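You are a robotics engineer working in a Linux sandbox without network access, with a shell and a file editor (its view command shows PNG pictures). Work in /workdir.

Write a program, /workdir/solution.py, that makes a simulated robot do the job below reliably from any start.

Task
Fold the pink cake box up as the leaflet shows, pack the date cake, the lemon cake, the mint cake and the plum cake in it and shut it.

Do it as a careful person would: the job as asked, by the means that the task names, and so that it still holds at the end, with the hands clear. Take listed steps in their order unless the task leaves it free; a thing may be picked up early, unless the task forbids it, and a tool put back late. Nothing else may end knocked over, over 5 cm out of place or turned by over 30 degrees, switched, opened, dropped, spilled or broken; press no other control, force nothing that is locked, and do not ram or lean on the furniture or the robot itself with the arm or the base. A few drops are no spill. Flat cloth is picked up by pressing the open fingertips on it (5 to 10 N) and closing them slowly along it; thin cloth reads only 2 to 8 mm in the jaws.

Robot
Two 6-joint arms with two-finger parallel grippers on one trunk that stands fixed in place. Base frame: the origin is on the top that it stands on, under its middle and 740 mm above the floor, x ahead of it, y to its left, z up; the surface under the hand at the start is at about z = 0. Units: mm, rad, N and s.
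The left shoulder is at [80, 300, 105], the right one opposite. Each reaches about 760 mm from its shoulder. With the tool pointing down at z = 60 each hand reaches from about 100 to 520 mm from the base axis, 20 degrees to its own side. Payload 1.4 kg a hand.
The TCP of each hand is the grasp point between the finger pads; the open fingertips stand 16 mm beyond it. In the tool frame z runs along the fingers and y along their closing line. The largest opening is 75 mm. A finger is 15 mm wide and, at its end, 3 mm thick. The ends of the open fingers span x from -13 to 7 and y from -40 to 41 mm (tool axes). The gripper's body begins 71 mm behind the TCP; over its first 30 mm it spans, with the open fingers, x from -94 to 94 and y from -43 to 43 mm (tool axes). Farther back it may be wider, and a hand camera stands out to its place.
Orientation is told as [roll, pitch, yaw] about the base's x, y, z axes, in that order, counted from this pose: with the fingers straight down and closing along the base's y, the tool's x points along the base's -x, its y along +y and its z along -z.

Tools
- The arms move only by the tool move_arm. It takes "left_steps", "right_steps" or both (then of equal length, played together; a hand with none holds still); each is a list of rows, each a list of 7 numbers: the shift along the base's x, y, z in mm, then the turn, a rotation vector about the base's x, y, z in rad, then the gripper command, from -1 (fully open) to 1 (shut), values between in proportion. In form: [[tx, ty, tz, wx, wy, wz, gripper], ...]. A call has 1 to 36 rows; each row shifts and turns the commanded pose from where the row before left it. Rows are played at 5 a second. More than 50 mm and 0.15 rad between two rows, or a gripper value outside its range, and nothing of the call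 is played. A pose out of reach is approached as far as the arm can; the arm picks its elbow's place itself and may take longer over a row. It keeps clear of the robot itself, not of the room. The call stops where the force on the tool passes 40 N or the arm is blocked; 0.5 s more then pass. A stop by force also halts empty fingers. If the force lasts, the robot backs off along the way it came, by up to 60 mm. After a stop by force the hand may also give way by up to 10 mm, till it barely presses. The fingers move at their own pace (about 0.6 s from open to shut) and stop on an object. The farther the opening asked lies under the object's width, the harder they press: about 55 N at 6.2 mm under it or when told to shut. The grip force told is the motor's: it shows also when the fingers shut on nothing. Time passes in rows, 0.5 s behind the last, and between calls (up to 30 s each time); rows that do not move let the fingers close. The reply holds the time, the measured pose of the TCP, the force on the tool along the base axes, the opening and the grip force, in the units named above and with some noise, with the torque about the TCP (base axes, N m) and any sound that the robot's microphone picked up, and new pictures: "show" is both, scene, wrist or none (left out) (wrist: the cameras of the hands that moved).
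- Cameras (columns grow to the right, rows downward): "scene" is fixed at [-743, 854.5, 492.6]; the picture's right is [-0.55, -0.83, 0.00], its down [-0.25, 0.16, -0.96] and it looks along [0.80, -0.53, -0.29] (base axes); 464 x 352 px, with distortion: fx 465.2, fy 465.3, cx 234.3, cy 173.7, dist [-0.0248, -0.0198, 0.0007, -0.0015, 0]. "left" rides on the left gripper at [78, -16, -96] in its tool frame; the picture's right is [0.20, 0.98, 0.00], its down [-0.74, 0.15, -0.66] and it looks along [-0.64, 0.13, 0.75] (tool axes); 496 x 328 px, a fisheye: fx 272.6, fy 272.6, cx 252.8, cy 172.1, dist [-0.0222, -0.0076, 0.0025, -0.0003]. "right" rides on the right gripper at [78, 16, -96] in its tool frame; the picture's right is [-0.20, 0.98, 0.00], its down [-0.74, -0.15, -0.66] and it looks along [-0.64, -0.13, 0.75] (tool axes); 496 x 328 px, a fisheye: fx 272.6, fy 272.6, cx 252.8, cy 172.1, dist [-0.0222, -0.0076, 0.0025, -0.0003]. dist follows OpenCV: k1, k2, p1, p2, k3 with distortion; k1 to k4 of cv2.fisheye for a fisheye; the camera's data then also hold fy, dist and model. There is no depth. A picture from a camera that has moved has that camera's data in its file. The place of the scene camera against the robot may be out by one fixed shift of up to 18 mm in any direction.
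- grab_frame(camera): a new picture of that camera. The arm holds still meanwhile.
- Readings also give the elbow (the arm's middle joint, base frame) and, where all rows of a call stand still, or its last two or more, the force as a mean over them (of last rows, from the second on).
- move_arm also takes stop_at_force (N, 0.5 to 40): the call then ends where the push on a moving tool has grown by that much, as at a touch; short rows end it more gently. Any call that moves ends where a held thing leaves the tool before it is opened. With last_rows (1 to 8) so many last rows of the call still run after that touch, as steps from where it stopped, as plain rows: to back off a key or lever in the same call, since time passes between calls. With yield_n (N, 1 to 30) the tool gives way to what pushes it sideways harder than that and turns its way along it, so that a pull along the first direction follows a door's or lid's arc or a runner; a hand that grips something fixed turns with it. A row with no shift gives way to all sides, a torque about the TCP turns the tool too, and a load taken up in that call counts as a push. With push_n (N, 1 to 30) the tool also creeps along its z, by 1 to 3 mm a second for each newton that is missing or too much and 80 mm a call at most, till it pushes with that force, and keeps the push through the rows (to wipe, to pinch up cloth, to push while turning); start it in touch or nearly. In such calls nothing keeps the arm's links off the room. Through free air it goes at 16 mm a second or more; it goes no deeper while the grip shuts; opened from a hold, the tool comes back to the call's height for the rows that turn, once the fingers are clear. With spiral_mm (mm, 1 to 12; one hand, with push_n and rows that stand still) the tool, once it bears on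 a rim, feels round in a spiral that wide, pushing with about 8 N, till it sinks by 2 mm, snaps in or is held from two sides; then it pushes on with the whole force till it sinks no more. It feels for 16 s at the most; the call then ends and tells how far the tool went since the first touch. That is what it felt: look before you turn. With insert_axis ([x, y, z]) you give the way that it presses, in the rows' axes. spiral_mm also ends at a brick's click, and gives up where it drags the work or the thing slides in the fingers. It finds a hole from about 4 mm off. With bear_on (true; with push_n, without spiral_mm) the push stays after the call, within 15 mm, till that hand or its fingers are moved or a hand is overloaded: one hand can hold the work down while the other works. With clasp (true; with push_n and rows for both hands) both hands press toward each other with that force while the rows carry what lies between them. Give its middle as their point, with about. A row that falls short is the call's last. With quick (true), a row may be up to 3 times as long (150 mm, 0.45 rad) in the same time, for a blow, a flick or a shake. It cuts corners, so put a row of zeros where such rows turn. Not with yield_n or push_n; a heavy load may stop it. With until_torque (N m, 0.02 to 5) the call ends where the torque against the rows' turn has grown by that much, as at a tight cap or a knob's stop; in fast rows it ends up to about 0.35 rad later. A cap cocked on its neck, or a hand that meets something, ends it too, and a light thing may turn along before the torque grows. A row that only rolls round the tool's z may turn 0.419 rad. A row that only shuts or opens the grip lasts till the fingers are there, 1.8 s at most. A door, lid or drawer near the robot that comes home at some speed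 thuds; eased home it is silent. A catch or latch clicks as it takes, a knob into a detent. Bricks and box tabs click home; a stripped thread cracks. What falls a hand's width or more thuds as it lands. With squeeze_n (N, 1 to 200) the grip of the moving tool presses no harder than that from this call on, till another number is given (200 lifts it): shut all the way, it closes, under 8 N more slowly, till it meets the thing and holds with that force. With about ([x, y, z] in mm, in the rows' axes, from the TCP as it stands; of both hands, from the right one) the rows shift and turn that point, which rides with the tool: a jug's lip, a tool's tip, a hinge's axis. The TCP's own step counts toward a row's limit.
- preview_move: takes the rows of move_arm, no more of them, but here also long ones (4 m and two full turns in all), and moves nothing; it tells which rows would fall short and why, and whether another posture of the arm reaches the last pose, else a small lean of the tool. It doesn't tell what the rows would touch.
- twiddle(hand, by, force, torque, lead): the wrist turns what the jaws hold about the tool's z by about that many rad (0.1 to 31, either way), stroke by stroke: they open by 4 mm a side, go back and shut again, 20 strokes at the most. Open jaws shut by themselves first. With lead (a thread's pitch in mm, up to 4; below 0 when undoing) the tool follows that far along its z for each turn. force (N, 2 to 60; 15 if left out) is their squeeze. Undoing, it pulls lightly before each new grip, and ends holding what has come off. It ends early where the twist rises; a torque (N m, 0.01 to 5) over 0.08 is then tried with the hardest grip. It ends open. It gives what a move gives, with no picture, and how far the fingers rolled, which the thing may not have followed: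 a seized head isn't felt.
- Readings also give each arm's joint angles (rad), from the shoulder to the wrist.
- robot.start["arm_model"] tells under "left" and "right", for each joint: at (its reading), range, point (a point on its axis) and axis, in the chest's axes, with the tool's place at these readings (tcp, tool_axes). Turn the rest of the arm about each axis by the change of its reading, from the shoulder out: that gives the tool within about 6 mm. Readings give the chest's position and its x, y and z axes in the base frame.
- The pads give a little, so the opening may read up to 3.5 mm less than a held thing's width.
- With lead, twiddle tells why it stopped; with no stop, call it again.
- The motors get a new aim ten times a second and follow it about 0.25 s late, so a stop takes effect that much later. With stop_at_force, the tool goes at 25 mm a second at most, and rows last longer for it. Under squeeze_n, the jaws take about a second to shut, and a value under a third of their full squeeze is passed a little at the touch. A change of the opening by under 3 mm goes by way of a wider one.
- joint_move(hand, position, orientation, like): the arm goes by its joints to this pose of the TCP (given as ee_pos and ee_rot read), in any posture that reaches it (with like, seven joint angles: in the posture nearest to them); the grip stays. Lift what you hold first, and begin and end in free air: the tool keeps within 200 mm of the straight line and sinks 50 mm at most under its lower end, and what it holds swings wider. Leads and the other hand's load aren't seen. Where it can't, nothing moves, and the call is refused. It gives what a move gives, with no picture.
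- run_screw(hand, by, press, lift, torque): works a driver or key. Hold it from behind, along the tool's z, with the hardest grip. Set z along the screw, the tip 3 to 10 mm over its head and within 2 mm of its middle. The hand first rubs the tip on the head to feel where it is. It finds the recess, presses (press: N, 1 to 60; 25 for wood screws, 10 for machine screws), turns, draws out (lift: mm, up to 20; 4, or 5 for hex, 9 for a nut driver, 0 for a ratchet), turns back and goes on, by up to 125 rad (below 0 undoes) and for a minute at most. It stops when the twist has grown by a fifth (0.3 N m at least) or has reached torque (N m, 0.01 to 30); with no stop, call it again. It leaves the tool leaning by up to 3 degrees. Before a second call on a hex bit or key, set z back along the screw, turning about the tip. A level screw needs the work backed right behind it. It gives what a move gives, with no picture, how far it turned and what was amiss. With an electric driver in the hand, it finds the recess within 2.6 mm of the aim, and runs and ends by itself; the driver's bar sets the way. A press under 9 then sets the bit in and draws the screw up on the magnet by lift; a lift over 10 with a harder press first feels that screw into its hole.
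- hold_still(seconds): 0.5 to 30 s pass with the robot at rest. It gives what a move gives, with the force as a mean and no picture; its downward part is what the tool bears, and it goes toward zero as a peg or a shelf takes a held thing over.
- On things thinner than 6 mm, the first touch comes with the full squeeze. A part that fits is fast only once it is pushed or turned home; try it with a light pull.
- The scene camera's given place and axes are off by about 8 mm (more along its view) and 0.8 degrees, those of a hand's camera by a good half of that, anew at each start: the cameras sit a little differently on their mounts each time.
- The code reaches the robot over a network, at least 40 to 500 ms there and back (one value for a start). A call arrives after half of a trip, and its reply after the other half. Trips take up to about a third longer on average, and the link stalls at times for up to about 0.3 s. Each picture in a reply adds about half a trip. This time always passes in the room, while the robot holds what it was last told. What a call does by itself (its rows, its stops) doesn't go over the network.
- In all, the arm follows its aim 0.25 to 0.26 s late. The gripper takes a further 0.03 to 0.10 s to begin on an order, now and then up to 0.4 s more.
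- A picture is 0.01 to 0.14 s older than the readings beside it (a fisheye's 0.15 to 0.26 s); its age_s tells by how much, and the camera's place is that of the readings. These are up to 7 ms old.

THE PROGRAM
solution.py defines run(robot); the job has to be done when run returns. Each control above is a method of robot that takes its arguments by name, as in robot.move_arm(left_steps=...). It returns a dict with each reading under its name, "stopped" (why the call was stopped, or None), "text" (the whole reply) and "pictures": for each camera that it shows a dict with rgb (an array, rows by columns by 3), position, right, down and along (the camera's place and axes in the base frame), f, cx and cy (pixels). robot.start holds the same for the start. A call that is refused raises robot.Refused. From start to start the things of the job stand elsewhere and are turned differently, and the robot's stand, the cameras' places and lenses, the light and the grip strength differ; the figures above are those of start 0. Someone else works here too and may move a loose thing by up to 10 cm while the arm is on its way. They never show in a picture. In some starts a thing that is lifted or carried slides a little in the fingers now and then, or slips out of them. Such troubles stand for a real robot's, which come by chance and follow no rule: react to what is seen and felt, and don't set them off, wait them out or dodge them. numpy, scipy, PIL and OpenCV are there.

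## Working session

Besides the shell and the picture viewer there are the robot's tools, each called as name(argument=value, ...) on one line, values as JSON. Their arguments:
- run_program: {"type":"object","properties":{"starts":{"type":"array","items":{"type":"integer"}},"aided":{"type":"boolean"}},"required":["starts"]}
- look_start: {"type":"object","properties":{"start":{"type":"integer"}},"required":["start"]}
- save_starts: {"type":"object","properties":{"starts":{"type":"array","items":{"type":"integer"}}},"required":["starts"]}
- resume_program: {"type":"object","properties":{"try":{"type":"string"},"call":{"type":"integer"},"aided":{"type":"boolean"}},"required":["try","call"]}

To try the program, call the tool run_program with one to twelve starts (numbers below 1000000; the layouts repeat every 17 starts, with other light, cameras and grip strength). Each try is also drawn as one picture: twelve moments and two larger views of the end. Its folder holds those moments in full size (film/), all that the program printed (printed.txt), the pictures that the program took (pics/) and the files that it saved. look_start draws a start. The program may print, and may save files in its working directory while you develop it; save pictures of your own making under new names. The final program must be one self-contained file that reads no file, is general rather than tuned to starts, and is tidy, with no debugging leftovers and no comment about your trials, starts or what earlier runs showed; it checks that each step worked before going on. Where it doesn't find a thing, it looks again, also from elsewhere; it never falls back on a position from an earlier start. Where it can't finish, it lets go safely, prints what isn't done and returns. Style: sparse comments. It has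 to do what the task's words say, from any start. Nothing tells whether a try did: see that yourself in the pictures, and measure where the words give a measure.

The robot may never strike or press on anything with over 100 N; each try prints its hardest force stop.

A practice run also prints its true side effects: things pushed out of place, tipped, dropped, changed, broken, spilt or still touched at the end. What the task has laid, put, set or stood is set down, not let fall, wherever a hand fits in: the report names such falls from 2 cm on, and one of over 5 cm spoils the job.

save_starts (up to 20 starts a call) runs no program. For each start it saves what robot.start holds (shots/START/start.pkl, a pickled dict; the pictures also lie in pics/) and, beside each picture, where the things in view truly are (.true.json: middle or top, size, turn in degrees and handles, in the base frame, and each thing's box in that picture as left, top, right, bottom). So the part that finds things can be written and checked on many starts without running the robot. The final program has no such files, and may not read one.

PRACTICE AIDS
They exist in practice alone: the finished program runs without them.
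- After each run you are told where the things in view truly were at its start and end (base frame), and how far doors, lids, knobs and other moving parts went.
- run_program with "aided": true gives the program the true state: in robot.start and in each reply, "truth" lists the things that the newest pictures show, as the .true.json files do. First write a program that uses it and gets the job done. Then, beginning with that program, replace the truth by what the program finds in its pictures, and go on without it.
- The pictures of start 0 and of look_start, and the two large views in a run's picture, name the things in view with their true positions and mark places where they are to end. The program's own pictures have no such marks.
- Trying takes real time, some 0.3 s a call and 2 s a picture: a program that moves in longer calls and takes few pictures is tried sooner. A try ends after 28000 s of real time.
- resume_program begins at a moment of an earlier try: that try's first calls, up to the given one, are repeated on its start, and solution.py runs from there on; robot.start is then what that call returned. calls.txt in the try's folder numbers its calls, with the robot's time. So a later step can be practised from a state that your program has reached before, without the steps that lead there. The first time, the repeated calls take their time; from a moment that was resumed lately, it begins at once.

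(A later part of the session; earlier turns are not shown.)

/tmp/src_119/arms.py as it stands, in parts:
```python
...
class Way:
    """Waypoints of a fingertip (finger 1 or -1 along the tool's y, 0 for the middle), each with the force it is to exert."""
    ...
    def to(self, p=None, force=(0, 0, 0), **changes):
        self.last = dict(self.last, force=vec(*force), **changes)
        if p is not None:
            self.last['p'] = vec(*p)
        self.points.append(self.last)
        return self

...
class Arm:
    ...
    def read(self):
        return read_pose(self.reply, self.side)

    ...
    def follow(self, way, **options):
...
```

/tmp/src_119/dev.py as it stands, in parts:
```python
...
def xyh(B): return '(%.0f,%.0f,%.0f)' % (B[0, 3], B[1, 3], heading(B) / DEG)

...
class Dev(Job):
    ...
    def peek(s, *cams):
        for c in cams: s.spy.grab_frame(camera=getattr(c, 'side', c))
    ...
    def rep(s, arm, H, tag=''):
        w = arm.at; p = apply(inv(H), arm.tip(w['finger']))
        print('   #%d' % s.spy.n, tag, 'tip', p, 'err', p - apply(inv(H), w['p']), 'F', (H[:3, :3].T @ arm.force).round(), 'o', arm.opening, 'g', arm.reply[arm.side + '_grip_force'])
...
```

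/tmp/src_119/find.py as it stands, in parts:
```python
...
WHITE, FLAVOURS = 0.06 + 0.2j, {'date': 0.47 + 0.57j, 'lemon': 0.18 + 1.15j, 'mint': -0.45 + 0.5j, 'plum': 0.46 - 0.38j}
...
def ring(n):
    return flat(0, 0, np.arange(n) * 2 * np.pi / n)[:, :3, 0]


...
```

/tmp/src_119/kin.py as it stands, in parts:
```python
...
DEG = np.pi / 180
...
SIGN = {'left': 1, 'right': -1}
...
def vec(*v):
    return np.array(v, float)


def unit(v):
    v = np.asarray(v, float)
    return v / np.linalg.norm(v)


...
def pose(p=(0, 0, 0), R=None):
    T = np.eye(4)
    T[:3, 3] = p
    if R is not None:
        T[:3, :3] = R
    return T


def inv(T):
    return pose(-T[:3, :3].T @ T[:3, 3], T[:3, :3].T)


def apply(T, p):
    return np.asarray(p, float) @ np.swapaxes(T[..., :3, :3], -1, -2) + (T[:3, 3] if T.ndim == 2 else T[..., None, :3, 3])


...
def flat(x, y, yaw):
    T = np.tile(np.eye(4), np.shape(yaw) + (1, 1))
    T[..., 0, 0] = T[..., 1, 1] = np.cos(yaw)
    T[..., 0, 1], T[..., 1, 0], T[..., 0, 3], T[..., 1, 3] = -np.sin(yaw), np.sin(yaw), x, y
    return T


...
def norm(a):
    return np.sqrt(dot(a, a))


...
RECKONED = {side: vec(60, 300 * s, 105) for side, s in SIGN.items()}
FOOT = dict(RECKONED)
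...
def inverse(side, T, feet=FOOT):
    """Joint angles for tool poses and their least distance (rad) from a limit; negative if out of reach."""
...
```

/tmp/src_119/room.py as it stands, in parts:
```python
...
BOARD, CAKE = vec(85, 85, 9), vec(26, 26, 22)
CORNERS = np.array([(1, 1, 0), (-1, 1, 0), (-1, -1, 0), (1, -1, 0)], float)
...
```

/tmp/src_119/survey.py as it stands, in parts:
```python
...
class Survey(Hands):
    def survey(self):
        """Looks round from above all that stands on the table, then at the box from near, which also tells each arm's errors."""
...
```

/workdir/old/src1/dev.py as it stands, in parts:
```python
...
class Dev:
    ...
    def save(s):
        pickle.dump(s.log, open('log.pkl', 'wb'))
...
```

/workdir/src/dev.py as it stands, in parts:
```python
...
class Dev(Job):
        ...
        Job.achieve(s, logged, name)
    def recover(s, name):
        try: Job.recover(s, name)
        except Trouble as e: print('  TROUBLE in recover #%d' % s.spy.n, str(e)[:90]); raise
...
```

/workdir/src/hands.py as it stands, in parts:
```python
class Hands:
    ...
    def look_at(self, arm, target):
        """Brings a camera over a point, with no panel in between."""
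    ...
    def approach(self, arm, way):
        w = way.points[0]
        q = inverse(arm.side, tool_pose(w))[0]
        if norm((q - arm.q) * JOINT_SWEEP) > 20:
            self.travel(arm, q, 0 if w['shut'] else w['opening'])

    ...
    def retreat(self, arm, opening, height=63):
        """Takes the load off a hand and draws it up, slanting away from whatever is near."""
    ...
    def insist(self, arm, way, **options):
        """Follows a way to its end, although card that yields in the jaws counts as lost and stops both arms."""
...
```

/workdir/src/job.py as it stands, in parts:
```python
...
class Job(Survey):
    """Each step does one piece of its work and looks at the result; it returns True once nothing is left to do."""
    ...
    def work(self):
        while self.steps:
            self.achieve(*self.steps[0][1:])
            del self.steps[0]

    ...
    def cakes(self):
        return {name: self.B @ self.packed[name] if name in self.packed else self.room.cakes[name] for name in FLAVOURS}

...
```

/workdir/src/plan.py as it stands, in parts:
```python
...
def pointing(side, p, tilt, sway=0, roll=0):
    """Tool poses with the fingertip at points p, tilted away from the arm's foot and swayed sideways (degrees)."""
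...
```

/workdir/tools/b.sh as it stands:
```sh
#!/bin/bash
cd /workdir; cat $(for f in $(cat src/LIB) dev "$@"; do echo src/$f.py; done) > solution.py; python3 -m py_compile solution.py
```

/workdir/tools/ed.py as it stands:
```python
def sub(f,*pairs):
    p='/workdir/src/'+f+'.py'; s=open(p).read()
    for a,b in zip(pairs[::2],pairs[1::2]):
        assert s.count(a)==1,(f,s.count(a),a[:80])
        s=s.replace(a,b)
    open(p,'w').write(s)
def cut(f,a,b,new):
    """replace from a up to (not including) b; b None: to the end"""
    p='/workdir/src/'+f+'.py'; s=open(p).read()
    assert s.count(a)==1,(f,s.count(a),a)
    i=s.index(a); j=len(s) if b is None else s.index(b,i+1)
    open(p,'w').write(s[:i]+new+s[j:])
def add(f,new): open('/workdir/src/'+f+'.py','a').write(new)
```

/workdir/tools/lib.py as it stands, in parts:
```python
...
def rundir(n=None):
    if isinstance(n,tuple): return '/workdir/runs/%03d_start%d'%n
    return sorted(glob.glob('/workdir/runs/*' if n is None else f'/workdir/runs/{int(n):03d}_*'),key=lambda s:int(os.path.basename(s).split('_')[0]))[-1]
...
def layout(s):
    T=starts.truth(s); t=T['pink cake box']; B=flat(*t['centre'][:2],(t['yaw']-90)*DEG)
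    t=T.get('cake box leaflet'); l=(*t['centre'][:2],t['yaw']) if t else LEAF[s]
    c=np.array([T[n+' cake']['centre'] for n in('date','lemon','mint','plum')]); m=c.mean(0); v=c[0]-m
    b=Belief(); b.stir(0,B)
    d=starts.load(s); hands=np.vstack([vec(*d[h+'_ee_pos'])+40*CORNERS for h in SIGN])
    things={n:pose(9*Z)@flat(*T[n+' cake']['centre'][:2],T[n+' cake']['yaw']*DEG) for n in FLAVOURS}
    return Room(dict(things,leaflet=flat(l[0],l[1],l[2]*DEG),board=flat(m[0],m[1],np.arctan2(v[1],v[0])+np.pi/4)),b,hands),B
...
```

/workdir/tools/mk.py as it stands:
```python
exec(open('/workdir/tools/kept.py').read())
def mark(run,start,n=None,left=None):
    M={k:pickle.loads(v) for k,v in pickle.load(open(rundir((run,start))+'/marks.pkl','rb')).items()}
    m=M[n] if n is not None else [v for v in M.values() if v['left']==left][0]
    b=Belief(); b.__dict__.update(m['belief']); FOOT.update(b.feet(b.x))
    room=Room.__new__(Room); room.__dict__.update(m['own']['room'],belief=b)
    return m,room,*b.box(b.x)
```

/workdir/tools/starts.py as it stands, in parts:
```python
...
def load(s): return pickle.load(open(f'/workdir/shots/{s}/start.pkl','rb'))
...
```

```bash
cd /workdir && grep -v '^ *$' runs/119_start16/printed.txt | grep -E 'EXP|down|shut|pulled|carry|survey' | cut -c1-170; cat > /tmp/g.py <<'EOF'
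exec(open('/workdir/tools/mk.py').read())
for s in 16,15:
    L=log((119,s)); k=[r['keep'] for r in L if 'keep' in r and 'cake board' in r['keep']['things']][0]
    print(s,{n:(t['centre'][:2],t['yaw'],t.get('size')) for n,t in k['things'].items() if 'now' not in t})
    for n,t in k['things'].items():
        if n.endswith('cake') or n=='cake board':
            for h in SIGN:
                o=vec(*t['centre'])-RECKONED[h]; print('  ',n,h,round(norm(o[:2])),round(np.arctan2(o[1],o[0])/DEG),end='')
            print()
EOF
python3 /tmp/g.py; python3 - <<'EOF'
from PIL import Image
import glob
f=sorted(glob.glob('/workdir/runs/119_start16/film/*'))
print(f[:3],len(f))
ims=[Image.open(f[i]).convert('RGB') for i in (0,6)]
w,h=ims[0].size
o=Image.new('RGB',(2*w,h)); [o.paste(im,(i*w,0)) for i,im in enumerate(ims)]; o.save('/workdir/view/a.png'); print(w,h)
EOF
```

```text
  carry lemon left (29,-32,0) tilt 50
   #44 down tip [626.3 135.8   9. ] err [-1.4  0.7  6. ] F [ 2. -0. -6.] o 74.4 g 0.0
   #45 shut tip [631.6 134.4   7.4] err [ 3.8 -0.8  4.4] F [ 4. -2. -0.] o 43.0 g 0.6
   #47 pulled tip [609.9 140.    6.6] err [11.  -3.5  3.6] F [-4.  1. -1.] o 0.0 g 25.7
EXP 20 12 0 [727.0, 123.0, 5.0] [744.0, 121.0, 5.0] -143.0
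   #51 down tip [644.6 132.5  11.8] err [-0.4 -2.4  8.8] F [-0. -1. -0.] o 75.0 g 0.0
   #52 shut tip [645.8 131.9   9.2] err [ 0.8 -3.1  6.2] F [ 2. -1. -0.] o 0.0 g 39.8
   #54 pulled tip [623.9 140.8   6.9] err [ 7.8 -2.2  3.9] F [-3.  1. -1.] o 0.0 g 40.6
EXP 20 50 0 [744.0, 121.0, 5.0] [767.0, 116.0, 5.0] -143.0
   #58 down tip [660.3 134.3  18.5] err [-1.8  3.6  6.5] F [ 5. -2. -2.] o 0.0 g 40.0
   #59 pulled tip [626.2 142.3  11.7] err [-6.9  3.4 -0.3] F [-6.  2. -3.] o 0.0 g 39.3
EXP 14 0 4 [767.0, 116.0, 5.0] [767.0, 116.0, 5.0] -143.0
   #63 down tip [663.1 130.3  18.5] err [ 1.  -0.4  6.5] F [ 1.  0. -4.] o 0.0 g 40.3
EXP the left arm was stopped in row 14 (left hand): the arm was blocked (hand on something outside); the commanded pose is now the measured one
['/workdir/runs/119_start16/film/00_0s.png', '/workdir/runs/119_start16/film/01_21s.png', '/workdir/runs/119_start16/film/02_32s.png'] 12
640 400Traceback (most recent call last):
  File "/tmp/g.py", line 4, in <module>
    print(s,{n:(t['centre'][:2],t['yaw'],t.get('size')) for n,t in k['things'].items() if 'now' not in t})
                ~^^^^^^^^^^
KeyError: 'centre'
```

View /workdir/view/a.png

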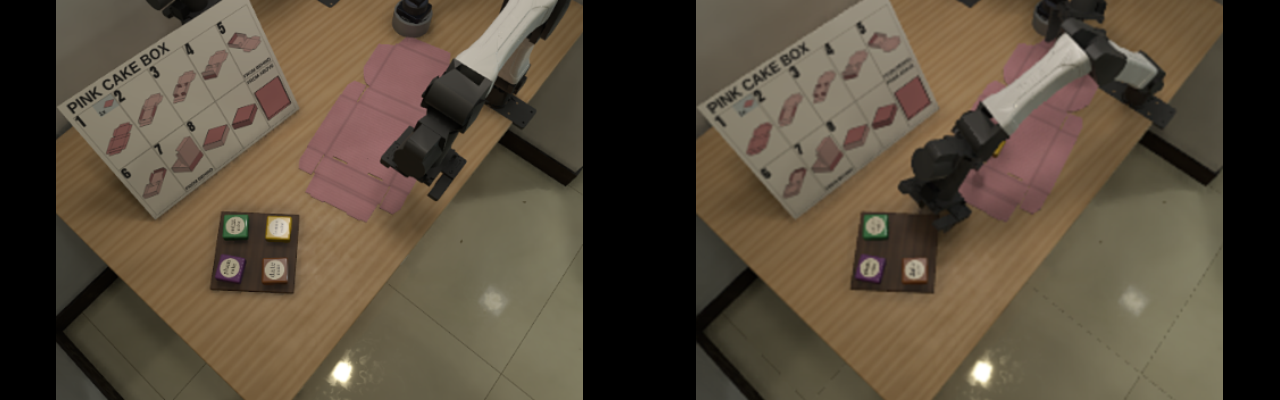

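```bash
cd /workdir && cat > src/t2.py <<'EOF'

def hook_way(side, board, hand, overlap=15, past=14, press=3, length=70, slant=18):
    out = unit((board[:3, 3] - FOOT[side]) * (1, 1, 0)); aside = hand * np.cross(Z, out)
    corner = max(apply(board * [[1], [1], [0], [1]], BOARD * CORNERS), key=lambda c: c @ (aside - 0.2 * out))
    out = unit((corner - FOOT[side]) * (1, 1, 0)); aside = hand * np.cross(Z, out)
    edge = max(ring(4) @ board[:3, :3].T, key=lambda e: e @ (out - aside))
    spot = corner + min(overlap / abs(edge @ aside), 30) * edge
    tip = spot + past * out + 5 * aside + 5 * Z
    for tilt in range(35, 70, 2):
        T = pointing(side, tip, tilt, 0, 90)
        if T[:3, 0] @ aside > 0: T = pointing(side, tip, tilt, 0, -90)
        if inverse(side, pose(25 * Z) @ T)[1] > 0.06: break
    pull = -np.cos(slant * DEG) * out - np.sin(slant * DEG) * aside
    print('  hook', hand, 'r%.0f' % norm((tip - FOOT[side])[:2]), 'tilt', tilt, 'edge %.0f' % (np.arccos(edge @ out) / DEG), apply(inv(board), spot))
    if inverse(side, pose(25 * Z) @ T)[1] < 0: return
    end = tip + length * pull
    return Way(T[:3, :3]).to(tip + 45 * Z - 12 * out).to(tip + 15 * Z).to(tip, -press * Z, speed=5).to(force=pull - press * Z).to(end, 2 * pull - press * Z, speed=4).to().to(end + 8 * out + 50 * Z, speed=15)

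def board_now(d, tag):
    d.peek(d.L); t = d.spy.things['cake board']; d.room.board = flat(*t['centre'][:2], t['yaw'] * DEG)
    print('EXP', tag, xyh(d.room.board), [round(norm((vec(*d.spy.things[n + ' cake']['centre']) - FOOT['left'])[:2])) for n in FLAVOURS])
    for n in FLAVOURS: t = d.spy.things[n + ' cake']; d.room.cakes[n] = pose(9 * Z) @ flat(*t['centre'][:2], t['yaw'] * DEG)
    return d.room.board

def stroke(d, way, tag):
    if way is None: return
    try:
        d.approach(d.L, way); d.L.follow(way[:3]); d.rep(d.L, np.eye(4), 'down'); d.L.follow(way[3:-2]); d.rep(d.L, np.eye(4), 'end'); d.L.follow(way[-2:])
    except Trouble as e: print('EXP', e); d.retreat(d.L, 0)
    board_now(d, tag)

def push_back(d, home):
    B = d.room.board; gaps = apply(home, BOARD * CORNERS) - apply(B, BOARD * CORNERS)
    offers = []
    for n in ring(4):
        for s in -65, -30, 0, 30, 65:
            p = 85 * n + s * np.cross(Z, n); a, b = apply(B, p), apply(home, p); N = B[:3, :3] @ n
            if norm((b - FOOT['left'])[:2]) < 690: offers.append(((a - b) @ N, a + 16 * N, b + 4 * N))
    _, a, b = max(offers, key=lambda o: o[0])
    for tilt in range(25, 70, 2):
        T = pointing('left', b, tilt, 0, 0)
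        if inverse('left', pose(25 * Z) @ T)[1] > 0.08: break
    return Way(T[:3, :3]).to(a + 55 * Z).to(a + 15 * Z).to(a + 2 * Z, -1 * Z, speed=5).to(b + 2 * Z, 2 * unit(b - a) - Z).to(b + 2 * Z + 10 * unit(a - b)).to(b + 55 * Z + 15 * unit(a - b), speed=15)

def main(d):
    d.survey()
    if norm((d.room.board[:3, 3] - FOOT['left'])[:2]) > 660 and d.room.board[1, 3] > 0:
        d.look_at(d.L, d.room.board[:3, 3]); home = board_now(d, 'start')
        for kw in dict(), dict(press=1.5), dict(overlap=9, past=8, press=2):
            for hand in 1, -1: stroke(d, hook_way('left', d.room.board, hand, length=55, **kw), (hand, kw))
            for _ in range(2): stroke(d, push_back(d, home), 'back')
        return
    d.work()
    print('END all done')
EOF
cat > /tmp/e2.py <<'EOF'
exec(open('/workdir/tools/ed.py').read())
sub('dev', "    def recover(s, name):", '''    def insist(s, arm, way, **o):
        Job.insist(s, arm, way, **o)
        parts = {'front': ('front', 'top', 'inner', 'fear+', 'fear-'), 'lid': ('back', 'lid', 'tuck')}.get(s.steps[0][2])
        if parts and s.spy.B is not None:
            s.spy.quiet = True; s.peek(arm); s.spy.quiet = False
            print('   #%d ins' % s.spy.n, xyh(s.spy.B), *['%s %.0f' % (k, s.known.get(k, 0)) + '?' * (k not in s.spy.fresh) for k in parts], 'miss', (s.B[:3, :3].T @ arm.miss).round(), 'F', (s.B[:3, :3].T @ arm.force).round(), 'o%.0f' % arm.opening)
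    def recover(s, name):''')
EOF
python3 /tmp/e2.py; cat > /tmp/g.py <<'EOF'
exec(open('/workdir/tools/mk.py').read())
exec(open('/workdir/src/t2.py').read())
for s in ALL:
    room,B=layout(s); print(s,round(norm((room.board[:3,3]-FOOT['left'])[:2])),end='; ')
print()
for run,s in (119,15),(119,16):
    M={k:pickle.loads(v) for k,v in pickle.load(open(rundir((run,s))+'/marks.pkl','rb')).items()}
    m,room,B,ang=mark(run,s,min(M)); print(s,xyh(room.board),norm((room.board[:3,3]-FOOT['left'])[:2]),FOOT['left'],[round(norm((C[:3,3]-FOOT['left'])[:2])) for C in room.cakes.values()])
    for h in 1,-1:
        w=hook_way('left',room.board,h)
        if w: print(why(room,'left',np.eye(4),w))
EOF
python3 /tmp/g.py; tools/b.sh t2
```

```text
0 469; 1 582; 2 616; 20 836; 4 558; 5 616; 6 586; 7 590; 8 559; 9 581; 10 577; 11 633; 12 565; 13 931; 14 620; 15 679; 16 690; 
15 (722,227,1) 666.7548054251538 [ 59.75 297.08 101.82] [687, 626, 638, 723]
  hook 1 r620 tilt 35 edge 0 [-55.  85.   0.]
{'reach': 106, 'joint': 5, 'jl': 106, 'leaf': 240, 'room': array([238.,  61., 364., 181.,  45.,   1.]), 'defl': 167}
  hook -1 r644 tilt 35 edge 16 [-55. -85.   0.]
{'reach': 82, 'joint': 5, 'jl': 106, 'leaf': 99, 'room': array([ 97., 156., 389., 182.,  45.,   4.]), 'defl': 165}
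16 (729,126,40) 711.519590632926 [ 39.89 303.52 106.1 ] [702, 649, 725, 772]
  hook 1 r731 tilt 55 edge 45 [85.  63.9  0. ]
{'reach': 34, 'joint': 2, 'jl': 72, 'leaf': 209, 'room': array([207.,  37., 420., 185.,  16.,  -2.]), 'defl': 139}
  hook -1 r762 tilt 67 edge 64 [-68.26 -85.     0.  ]
{'reach': 21, 'joint': 2, 'jl': 59, 'leaf': 22, 'room': array([ 20., 126., 432., 186.,  -4., -16.]), 'defl': 133}
```

```bash
cd /workdir && sed -i 's/> 660 and d.room.board/> 695 and d.room.board/' src/t2.py && tools/b.sh t2 && python3 -m pyflakes solution.py 2>/dev/null | head; python3 -c "
import ast;ast.parse(open('/workdir/solution.py').read())"
```

```text
(no output)
```

run_program(starts=[0,1,2,4,7,8,9,11,12,14,15,16], aided=true)

```text
start 0: the program ran to its end; ended at 1699 s after 578 calls; force stops 0; side effects: none; picture: runs/120_start0/film.png
truly, at the start (base frame, mm): pink cake box middle [216.0, 151.0, 2.0], turned 114.0 degrees; date cake middle [523.0, 265.0, 20.0], turned -136.0 degrees; lemon cake middle [455.0, 206.0, 20.0], turned -140.0 degrees; mint cake middle [513.0, 138.0, 20.0], turned -136.0 degrees; plum cake middle [582.0, 196.0, 20.0], turned -148.0 degrees; pink cake box inner wall middle [366.0, 219.0, 2.0], turned to 0.0 degrees (shut 90.0, open 0.0); cake box leaflet middle [375.0, -181.0, 133.0], turned 167.0 degrees; pink cake box wall top middle [342.0, 208.0, 2.0], turned to -0.0 degrees (shut 90.0, open 0.0); pink cake box right front ear middle [275.0, 294.0, 2.0], turned to -0.0 degrees (shut 90.0, open 0.0); pink cake box front wall middle [317.0, 197.0, 2.0], turned to -0.0 degrees (shut 90.0, open 0.0); cake board middle [518.0, 201.0, 5.0], turned -140.0 degrees; pink cake box left front ear middle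 [362.0, 102.0, 2.0], turned to -0.0 degrees (shut 90.0, open 0.0); pink cake box right side middle [172.0, 248.0, 2.0], turned to 0.0 degrees (shut 90.0, open 0.0); pink cake box left side middle [259.0, 55.0, 2.0], turned to 0.0 degrees (shut 90.0, open 0.0); pink cake box right back ear middle [72.0, 202.0, 2.0], turned to 0.0 degrees (shut 90.0, open 0.0); pink cake box left back ear middle [159.0, 10.0, 2.0], turned to 0.0 degrees (shut 90.0, open 0.0)
truly, at the end (base frame, mm): pink cake box middle [390.0, 67.0, 2.0], turned 39.0 degrees; date cake middle [389.0, 30.0, 14.0], turned -141.0 degrees; pink cake box inside top [389.0, 69.0, 3.0], turned 39.0 degrees; lemon cake middle [346.0, 76.0, 14.0], turned 131.0 degrees; mint cake middle [397.0, 119.0, 14.0], turned 130.0 degrees; plum cake middle [434.0, 64.0, 14.0], turned 130.0 degrees; pink cake box right side middle [453.0, 119.0, 26.0], turned to 88.6 degrees (shut 90.0, open 0.0); pink cake box right front ear middle [483.0, 36.0, 26.0], turned to 89.9 degrees (shut 90.0, open 0.0); pink cake box wall top middle [443.0, 3.0, 50.0], turned to 81.1 degrees (shut 90.0, open 0.0); pink cake box inner wall middle [440.0, 6.0, 27.0], turned to 97.9 degrees (shut 90.0, open 0.0); pink cake box front wall middle [445.0, 0.0, 26.0], turned to 89.5 degrees (shut 90.0, open 0.0); pink cake box right back ear middle [380.0, 167.0, 26.0], turned to 90.2 degrees (shut 90.0, open 0.0); cake board middle [519.0, 202.0, 5.0], turned -140.0 degrees; pink cake box back wall middle [324.0, 148.0, 18.0], turned to 41.9 degrees (shut 90.0, open 0.0); pink cake box left side middle [326.0, 15.0, 26.0], turned to 88.7 degrees (shut 90.0, open 0.0); pink cake box left lid wing middle [230.0, 142.0, 112.0], turned to 93.0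 degrees (shut 90.0, open 0.0)
truly, parts that move: pink cake box inner wall turns from 90 (shut) to 0 (open) degrees: 0 at the start, 0 to 106.7 on the way, 97.9 at the end; pink cake box wall top turns from 90 (shut) to 0 (open) degrees: -0 at the start, -0.6 to 98.6 on the way, 81.1 at the end; pink cake box right front ear turns from 90 (shut) to 0 (open) degrees: -0 at the start, -15.3 to 153.2 on the way, 89.9 at the end; pink cake box front wall turns from 90 (shut) to 0 (open) degrees: -0 at the start, -8.9 to 90.6 on the way, 89.5 at the end; pink cake box left front ear turns from 90 (shut) to 0 (open) degrees: -0 at the start, -3 to 151.3 on the way, 89.6 at the end; pink cake box right side turns from 90 (shut) to 0 (open) degrees: 0 at the start, 0 to 141.8 on the way, 88.6 at the end; pink cake box left side turns from 90 (shut) to 0 (open) degrees: 0 at the start, 0 to 135.9 on the way, 88.7 at the end; pink cake box right back ear turns from 90 (shut) to 0 (open) degrees: 0 at the start, -15.2 to 161.4 on the way, 90.2 at the end

start 1: the program ran to its end; ended at 1357 s after 440 calls; force stops 0; side effects: none; picture: runs/120_start1/film.png
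truly, at the start (base frame, mm): pink cake box middle [316.0, 192.0, 2.0], turned 103.0 degrees; date cake middle [674.0, 112.0, 20.0], turned 104.0 degrees; pink cake box inside top [314.0, 192.0, 3.0], turned 103.0 degrees; lemon cake middle [659.0, 201.0, 20.0], turned 100.0 degrees; mint cake middle [570.0, 185.0, 20.0], turned 104.0 degrees; plum cake middle [585.0, 97.0, 20.0], turned 92.0 degrees; pink cake box right front ear middle [402.0, 320.0, 2.0], turned to -0.0 degrees (shut 90.0, open 0.0); pink cake box front wall middle [424.0, 217.0, 2.0], turned to -0.0 degrees (shut 90.0, open 0.0); pink cake box wall top middle [451.0, 223.0, 2.0], turned to -0.0 degrees (shut 90.0, open 0.0); pink cake box inner wall middle [477.0, 230.0, 2.0], turned to 0.0 degrees (shut 90.0, open 0.0); pink cake box right side middle [292.0, 295.0, 2.0], turned to 0.0 degrees (shut 90.0, open 0.0); pink cake box left front ear middle [449.0, 115.0, 2.0], turned to -0.0 degrees (shut 90.0, open 0.0); pink cake box right back ear middle [185.0, 270.0, 2.0], turned to 0.0 degrees (shut 90.0, open 0.0); pink cake box left side middle [340.0, 89.0, 2.0], turned to 0.0 degrees (shut 90.0, open 0.0); cake box leaflet middle [601.0, -169.0, 133.0], turned 166.0 degrees; pink cake box back wall middle [208.0, 167.0, 2.0], turned to -0.0 degrees (shut 90.0, open 0.0)
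truly, at the end (base frame, mm): pink cake box middle [415.0, 79.0, 2.0], turned 117.0 degrees; date cake middle [396.0, 37.0, 14.0], turned 115.0 degrees; pink cake box inside top [414.0, 78.0, 3.0], turned 117.0 degrees; lemon cake middle [455.0, 67.0, 14.0], turned 30.0 degrees; mint cake middle [426.0, 127.0, 14.0], turned 119.0 degrees; plum cake middle [372.0, 94.0, 14.0], turned 28.0 degrees; pink cake box lid flap middle [219.0, -22.0, 170.0], turned to 75.1 degrees (shut 90.0, open 0.0); pink cake box right side middle [378.0, 152.0, 26.0], turned to 88.8 degrees (shut 90.0, open 0.0); pink cake box lid middle [257.0, -2.0, 93.0], turned to 8.2 degrees (shut 90.0, open 0.0); pink cake box right front ear middle [465.0, 164.0, 26.0], turned to 89.9 degrees (shut 90.0, open 0.0); pink cake box right back ear middle [318.0, 91.0, 26.0], turned to 94.5 degrees (shut 90.0, open 0.0); pink cake box left lid wing middle [302.0, -64.0, 108.0], turned to 92.9 degrees (shut 90.0, open 0.0); pink cake box wall top middle [490.0, 117.0, 50.0], turned to 83.1 degrees (shut 90.0, open 0.0); pink cake box inner wall middle [486.0, 116.0, 27.0], turned to 96.0 degrees (shut 90.0, open 0.0); pink cake box right lid wing middle [234.0, 69.0, 108.0], turned to 99.5 degrees (shut 90.0, open 0.0); pink cake box front wall middle [493.0, 119.0, 26.0], turned to 89.4 degrees (shut 90.0, open 0.0)
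truly, parts that move: pink cake box right front ear turns from 90 (shut) to 0 (open) degrees: -0 at the start, -7.7 to 153.3 on the way, 89.9 at the end; pink cake box front wall turns from 90 (shut) to 0 (open) degrees: -0 at the start, -9.2 to 90.5 on the way, 89.4 at the end; pink cake box wall top turns from 90 (shut) to 0 (open) degrees: -0 at the start, -0.3 to 96.5 on the way, 83.1 at the end; pink cake box inner wall turns from 90 (shut) to 0 (open) degrees: 0 at the start, 0 to 109.4 on the way, 96 at the end; pink cake box right side turns from 90 (shut) to 0 (open) degrees: 0 at the start, 0 to 138.3 on the way, 88.8 at the end; pink cake box left front ear turns from 90 (shut) to 0 (open) degrees: -0 at the start, -1.8 to 144.1 on the way, 89.6 at the end; pink cake box right back ear turns from 90 (shut) to 0 (open) degrees: 0 at the start, -7.7 to 162.5 on the way, 94.5 at the end; pink cake box left side turns from 90 (shut) to 0 (open) degrees: 0 at the start, 0 to 135.2 on the way, 88.9 at the end

start 2: the program ran to its end; ended at 1437 s after 488 calls; force stops 0; side effects: none; picture: runs/120_start2/film.png
truly, at the start (base frame, mm): pink cake box middle [257.0, 213.0, 2.0], turned 95.0 degrees; date cake middle [646.0, 188.0, 20.0], turned -128.0 degrees; pink cake box inside top [255.0, 212.0, 3.0], turned 95.0 degrees; lemon cake middle [587.0, 121.0, 20.0], turned -132.0 degrees; mint cake middle [654.0, 61.0, 20.0], turned -128.0 degrees; plum cake middle [714.0, 129.0, 20.0], turned -140.0 degrees; pink cake box right front ear middle [359.0, 328.0, 2.0], turned to -0.0 degrees (shut 90.0, open 0.0); pink cake box wall top middle [394.0, 226.0, 2.0], turned to -0.0 degrees (shut 90.0, open 0.0); pink cake box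 inner wall middle [421.0, 228.0, 2.0], turned to 0.0 degrees (shut 90.0, open 0.0); pink cake box front wall middle [367.0, 223.0, 2.0], turned to -0.0 degrees (shut 90.0, open 0.0); pink cake box right side middle [247.0, 318.0, 2.0], turned to 0.0 degrees (shut 90.0, open 0.0); cake box leaflet middle [503.0, -147.0, 133.0], turned 176.0 degrees; pink cake box left front ear middle [379.0, 118.0, 2.0], turned to -0.0 degrees (shut 90.0, open 0.0); pink cake box left side middle [267.0, 107.0, 2.0], turned to 0.0 degrees (shut 90.0, open 0.0); pink cake box right back ear middle [137.0, 307.0, 2.0], turned to 0.0 degrees (shut 90.0, open 0.0); pink cake box back wall middle [147.0, 202.0, 2.0], turned to -0.0 degrees (shut 90.0, open 0.0)
truly, at the end (base frame, mm): pink cake box middle [399.0, 129.0, 2.0], turned 104.0 degrees; date cake middle [360.0, 152.0, 14.0], turned -166.0 degrees; pink cake box inside top [397.0, 129.0, 3.0], turned 104.0 degrees; lemon cake middle [419.0, 167.0, 14.0], turned -166.0 degrees; mint cake middle [372.0, 97.0, 14.0], turned -166.0 degrees; plum cake middle [430.0, 105.0, 14.0], turned -77.0 degrees; pink cake box right side middle [379.0, 209.0, 26.0], turned to 88.7 degrees (shut 90.0, open 0.0); pink cake box left lid wing middle [252.0, 19.0, 104.0], turned to 101.7 degrees (shut 90.0, open 0.0); pink cake box lid flap middle [183.0, 77.0, 166.0], turned to 78.3 degrees (shut 90.0, open 0.0); pink cake box right back ear middle [307.0, 164.0, 26.0], turned to 94.5 degrees (shut 90.0, open 0.0); pink cake box lid middle [223.0, 87.0, 89.0], turned to 16.4 degrees (shut 90.0, open 0.0); pink cake box right front ear middle [467.0, 200.0, 26.0], turned to 89.7 degrees (shut 90.0, open 0.0); pink cake box wall top middle [480.0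, 149.0, 50.0], turned to 82.3 degrees (shut 90.0, open 0.0); pink cake box inner wall middle [476.0, 148.0, 27.0], turned to 96.8 degrees (shut 90.0, open 0.0); pink cake box front wall middle [483.0, 150.0, 26.0], turned to 89.4 degrees (shut 90.0, open 0.0); pink cake box back wall middle [295.0, 104.0, 15.0], turned to 32.7 degrees (shut 90.0, open 0.0)
truly, parts that move: pink cake box right front ear turns from 90 (shut) to 0 (open) degrees: -0 at the start, -0 to 153.9 on the way, 89.7 at the end; pink cake box wall top turns from 90 (shut) to 0 (open) degrees: -0 at the start, -0 to 98.3 on the way, 82.3 at the end; pink cake box inner wall turns from 90 (shut) to 0 (open) degrees: 0 at the start, -0.9 to 104.5 on the way, 96.8 at the end; pink cake box front wall turns from 90 (shut) to 0 (open) degrees: -0 at the start, -2.4 to 90.9 on the way, 89.4 at the end; pink cake box right side turns from 90 (shut) to 0 (open) degrees: 0 at the start, 0 to 130.6 on the way, 88.7 at the end; pink cake box left front ear turns from 90 (shut) to 0 (open) degrees: -0 at the start, -1.5 to 146.4 on the way, 89.6 at the end; pink cake box left side turns from 90 (shut) to 0 (open) degrees: 0 at the start, 0 to 135 on the way, 88.8 at the end; pink cake box right back ear turns from 90 (shut) to 0 (open) degrees: 0 at the start, 0 to 162.9 on the way, 94.5 at the end

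start 4: the program ran to its end; ended at 952 s after 355 calls; force stops 0; side effects: none; picture: runs/120_start4/film.png
truly, at the start (base frame, mm): pink cake box middle [244.0, 221.0, 2.0], turned 113.0 degrees; date cake middle [619.0, 128.0, 20.0], turned -176.0 degrees; pink cake box inside top [243.0, 221.0, 3.0], turned 113.0 degrees; lemon cake middle [529.0, 128.0, 20.0], turned 180.0 degrees; mint cake middle [529.0, 38.0, 20.0], turned -176.0 degrees; plum cake middle [619.0, 38.0, 20.0], turned 172.0 degrees; pink cake box inner wall middle [396.0, 286.0, 2.0], turned to 0.0 degrees (shut 90.0, open 0.0); pink cake box wall top middle [371.0, 276.0, 2.0], turned to -0.0 degrees (shut 90.0, open 0.0); pink cake box front wall middle [346.0, 265.0, 2.0], turned to -0.0 degrees (shut 90.0, open 0.0); pink cake box right front ear middle [306.0, 363.0, 2.0], turned to -0.0 degrees (shut 90.0, open 0.0); pink cake box left front ear middle [389.0, 169.0, 2.0], turned to -0.0 degrees (shut 90.0, open 0.0); pink cake box right side middle [203.0, 319.0, 2.0], turned to 0.0 degrees (shut 90.0, open 0.0); pink cake box left side middle [286.0, 124.0, 2.0], turned to 0.0 degrees (shut 90.0, open 0.0); cake box leaflet middle [605.0, -155.0, 133.0], turned 177.0 degrees; cake board middle [574.0, 83.0, 5.0], turned 180.0 degrees; pink cake box back wall middle [142.0, 178.0, 2.0], turned to -0.0 degrees (shut 90.0, open 0.0)
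truly, at the end (base frame, mm): pink cake box middle [245.0, 99.0, 2.0], turned 107.0 degrees; date cake middle [619.0, 128.0, 20.0], turned -176.0 degrees; pink cake box inside top [244.0, 98.0, 3.0], turned 107.0 degrees; lemon cake middle [529.0, 128.0, 20.0], turned 180.0 degrees; mint cake middle [529.0, 38.0, 20.0], turned -176.0 degrees; plum cake middle [619.0, 38.0, 20.0], turned 172.0 degrees; pink cake box left back ear middle [185.0, 19.0, 30.0], turned to 94.6 degrees (shut 90.0, open 0.0); pink cake box inner wall middle [346.0, 129.0, 68.0], turned to 1.4 degrees (shut 90.0, open 0.0); pink cake box wall top middle [355.0, 132.0, 43.0], turned to 56.8 degrees (shut 90.0, open 0.0); pink cake box back wall middle [139.0, 67.0, 2.0], turned to -0.1 degrees (shut 90.0, open 0.0); pink cake box right front ear middle [307.0, 181.0, 33.0], turned to 90.2 degrees (shut 90.0, open 0.0); pink cake box front wall middle [342.0, 128.0, 21.0], turned to 52.1 degrees (shut 90.0, open 0.0); pink cake box left side middle [270.0, 17.0, 25.0], turned to 80.1 degrees (shut 90.0, open 0.0); pink cake box right back ear middle [150.0, 135.0, 32.0], turned to 94.7 degrees (shut 90.0, open 0.0); pink cake box left front ear middle [344.0, 69.0, 30.0], turned to 84.3 degrees (shut 90.0, open 0.0); pink cake box left lid wing middle [63.0, -56.0, 2.0], turned to 0.5 degrees (shut 90.0, open 0.0)
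truly, parts that move: pink cake box inner wall turns from 90 (shut) to 0 (open) degrees: 0 at the start, 0 to 11 on the way, 1.4 at the end; pink cake box wall top turns from 90 (shut) to 0 (open) degrees: -0 at the start, -0.7 to 96.6 on the way, 56.8 at the end; pink cake box front wall turns from 90 (shut) to 0 (open) degrees: -0 at the start, -9.6 to 91.1 on the way, 52.1 at the end; pink cake box right front ear turns from 90 (shut) to 0 (open) degrees: -0 at the start, -0.9 to 154.1 on the way, 90.2 at the end; pink cake box left front ear turns from 90 (shut) to 0 (open) degrees: -0 at the start, -2.6 to 144.4 on the way, 84.3 at the end; pink cake box right side turns from 90 (shut) to 0 (open) degrees: 0 at the start, 0 to 135 on the way, 72.7 at the end; pink cake box left side turns from 90 (shut) to 0 (open) degrees: 0 at the start, 0 to 135.7 on the way, 80.1 at the end; pink cake box back wall turns from 90 (shut) to 0 (open) degrees: -0 at the start, -6.1 to 2.7 on the way, -0.1 at the end

start 7: the program ran to its end; ended at 1378 s after 444 calls; force stops 0; side effects: none; picture: runs/120_start7/film.png
truly, at the start (base frame, mm): pink cake box middle [223.0, 171.0, 2.0], turned 86.0 degrees; date cake middle [605.0, 178.0, 20.0], turned -116.0 degrees; pink cake box inside top [222.0, 171.0, 3.0], turned 86.0 degrees; lemon cake middle [560.0, 101.0, 20.0], turned -120.0 degrees; mint cake middle [637.0, 55.0, 20.0], turned -116.0 degrees; plum cake middle [683.0, 133.0, 20.0], turned -128.0 degrees; pink cake box right front ear middle [344.0, 268.0, 2.0], turned to -0.0 degrees (shut 90.0, open 0.0); pink cake box inner wall middle [388.0, 158.0, 2.0], turned to 0.0 degrees (shut 90.0, open 0.0); pink cake box wall top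 middle [361.0, 160.0, 2.0], turned to -0.0 degrees (shut 90.0, open 0.0); pink cake box front wall middle [334.0, 162.0, 2.0], turned to -0.0 degrees (shut 90.0, open 0.0); pink cake box right side middle [232.0, 276.0, 2.0], turned to 0.0 degrees (shut 90.0, open 0.0); pink cake box left front ear middle [327.0, 57.0, 2.0], turned to -0.0 degrees (shut 90.0, open 0.0); cake box leaflet middle [639.0, -145.0, 133.0], turned -179.0 degrees; pink cake box right back ear middle [122.0, 285.0, 2.0], turned to 0.0 degrees (shut 90.0, open 0.0); cake board middle [621.0, 117.0, 5.0], turned -120.0 degrees; pink cake box left side middle [215.0, 66.0, 2.0], turned to 0.0 degrees (shut 90.0, open 0.0)
truly, at the end (base frame, mm): pink cake box middle [379.0, 33.0, 2.0], turned 107.0 degrees; date cake middle [335.0, 54.0, 14.0], turned -165.0 degrees; pink cake box inside top [378.0, 32.0, 3.0], turned 107.0 degrees; lemon cake middle [400.0, 68.0, 14.0], turned -161.0 degrees; mint cake middle [350.0, -10.0, 14.0], turned -163.0 degrees; plum cake middle [415.0, 13.0, 14.0], turned -164.0 degrees; pink cake box wall top middle [459.0, 57.0, 50.0], turned to 85.9 degrees (shut 90.0, open 0.0); pink cake box front wall middle [462.0, 58.0, 26.0], turned to 89.4 degrees (shut 90.0, open 0.0); pink cake box inner wall middle [456.0, 56.0, 26.0], turned to 93.2 degrees (shut 90.0, open 0.0); pink cake box left lid wing middle [254.0, -83.0, 116.0], turned to 95.8 degrees (shut 90.0, open 0.0); pink cake box left side middle [403.0, -46.0, 26.0], turned to 89.0 degrees (shut 90.0, open 0.0); pink cake box right side middle [356.0, 111.0, 26.0], turned to 88.9 degrees (shut 90.0, open 0.0); cake board middle [621.0, 117.0, 5.0], turned -120.0 degrees; pink cake box lid flap middle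 [189.0, -25.0, 185.0], turned to 75.0 degrees (shut 90.0, open 0.0); pink cake box lid middle [220.0, -15.0, 103.0], turned to 12.1 degrees (shut 90.0, open 0.0); pink cake box left back ear middle [317.0, -43.0, 26.0], turned to 94.5 degrees (shut 90.0, open 0.0)
truly, parts that move: pink cake box right front ear turns from 90 (shut) to 0 (open) degrees: -0 at the start, -1 to 150.4 on the way, 89.6 at the end; pink cake box inner wall turns from 90 (shut) to 0 (open) degrees: 0 at the start, -0.9 to 107.4 on the way, 93.2 at the end; pink cake box wall top turns from 90 (shut) to 0 (open) degrees: -0 at the start, -0.6 to 98.5 on the way, 85.9 at the end; pink cake box front wall turns from 90 (shut) to 0 (open) degrees: -0 at the start, -11 to 90.6 on the way, 89.4 at the end; pink cake box right side turns from 90 (shut) to 0 (open) degrees: 0 at the start, 0 to 134.7 on the way, 88.9 at the end; pink cake box left front ear turns from 90 (shut) to 0 (open) degrees: -0 at the start, -2.8 to 149.7 on the way, 89.6 at the end; pink cake box right back ear turns from 90 (shut) to 0 (open) degrees: 0 at the start, -1 to 161.3 on the way, 89.9 at the end; pink cake box left side turns from 90 (shut) to 0 (open) degrees: 0 at the start, 0 to 135.9 on the way, 89 at the end

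start 8: the program ran to its end; ended at 1533 s after 491 calls; force stops 0; side effects: none; picture: runs/120_start8/film.png
truly, at the start (base frame, mm): pink cake box middle [260.0, 208.0, 2.0], turned 112.0 degrees; date cake middle [609.0, 244.0, 20.0], turned -133.0 degrees; pink cake box inside top [258.0, 207.0, 3.0], turned 112.0 degrees; lemon cake middle [543.0, 183.0, 20.0], turned -137.0 degrees; mint cake middle [604.0, 117.0, 20.0], turned -133.0 degrees; plum cake middle [670.0, 178.0, 20.0], turned -145.0 degrees; pink cake box inner wall middle [414.0, 269.0, 2.0], turned to 0.0 degrees (shut 90.0, open 0.0); pink cake box wall top middle [389.0, 259.0, 2.0], turned to -0.0 degrees (shut 90.0, open 0.0); pink cake box front wall middle [363.0, 249.0, 2.0], turned to -0.0 degrees (shut 90.0, open 0.0); pink cake box right front ear middle [326.0, 347.0, 2.0], turned to -0.0 degrees (shut 90.0, open 0.0); cake box leaflet middle [506.0, -169.0, 133.0], turned 169.0 degrees; pink cake box left front ear middle [403.0, 151.0, 2.0], turned to -0.0 degrees (shut 90.0, open 0.0); pink cake box right side middle [221.0, 306.0, 2.0], turned to 0.0 degrees (shut 90.0, open 0.0); pink cake box left side middle [299.0, 110.0, 2.0], turned to 0.0 degrees (shut 90.0, open 0.0); cake board middle [606.0, 180.0, 5.0], turned -137.0 degrees; pink cake box back wall middle [157.0, 167.0, 2.0], turned to -0.0 degrees (shut 90.0, open 0.0)
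truly, at the end (base frame, mm): pink cake box middle [339.0, 119.0, 2.0], turned 142.0 degrees; date cake middle [292.0, 103.0, 14.0], turned -129.0 degrees; pink cake box inside top [338.0, 117.0, 3.0], turned 142.0 degrees; lemon cake middle [333.0, 163.0, 14.0], turned 144.0 degrees; mint cake middle [376.0, 126.0, 14.0], turned -126.0 degrees; plum cake middle [341.0, 68.0, 14.0], turned 145.0 degrees; pink cake box right side middle [275.0, 169.0, 26.0], turned to 88.9 degrees (shut 90.0, open 0.0); pink cake box right front ear middle [350.0, 217.0, 26.0], turned to 89.6 degrees (shut 90.0, open 0.0); pink cake box lid flap middle [209.0, -46.0, 172.0], turned to 90.4 degrees (shut 90.0, open 0.0); pink cake box right back ear middle [243.0, 86.0, 26.0], turned to 85.2 degrees (shut 90.0, open 0.0); pink cake box wall top middle [391.0, 184.0, 50.0], turned to 85.6 degrees (shut 90.0, open 0.0); pink cake box inner wall middle [389.0, 181.0, 26.0], turned to 93.5 degrees (shut 90.0, open 0.0); pink cake box front wall middle [393.0, 187.0, 26.0], turned to 89.4 degrees (shut 90.0, open 0.0); pink cake box right lid wing middle [179.0, 39.0, 111.0], turned to 91.2 degrees (shut 90.0, open 0.0); pink cake box lid middle [231.0, -18.0, 97.0], turned to 10.0 degrees (shut 90.0, open 0.0); pink cake box back wall middle [274.0, 36.0, 17.0], turned to 41.1 degrees (shut 90.0, open 0.0)
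truly, parts that move: pink cake box inner wall turns from 90 (shut) to 0 (open) degrees: 0 at the start, -0.8 to 106.4 on the way, 93.5 at the end; pink cake box wall top turns from 90 (shut) to 0 (open) degrees: -0 at the start, -0.1 to 98.3 on the way, 85.6 at the end; pink cake box front wall turns from 90 (shut) to 0 (open) degrees: -0 at the start, -9.2 to 90.6 on the way, 89.4 at the end; pink cake box right front ear turns from 90 (shut) to 0 (open) degrees: -0 at the start, -4.6 to 151.3 on the way, 89.6 at the end; pink cake box left front ear turns from 90 (shut) to 0 (open) degrees: -0 at the start, -0 to 139.1 on the way, 89.6 at the end; pink cake box right side turns from 90 (shut) to 0 (open) degrees: 0 at the start, 0 to 136.6 on the way, 88.9 at the end; pink cake box left side turns from 90 (shut) to 0 (open) degrees: 0 at the start, 0 to 132.9 on the way, 89 at the end; pink cake box back wall turns from 90 (shut) to 0 (open) degrees: -0 at the start, -8.1 to 63.7 on the way, 41.1 at the end

start 9: the program ran to its end; ended at 1720 s after 562 calls; force stops 0; side effects: none; picture: runs/120_start9/film.png
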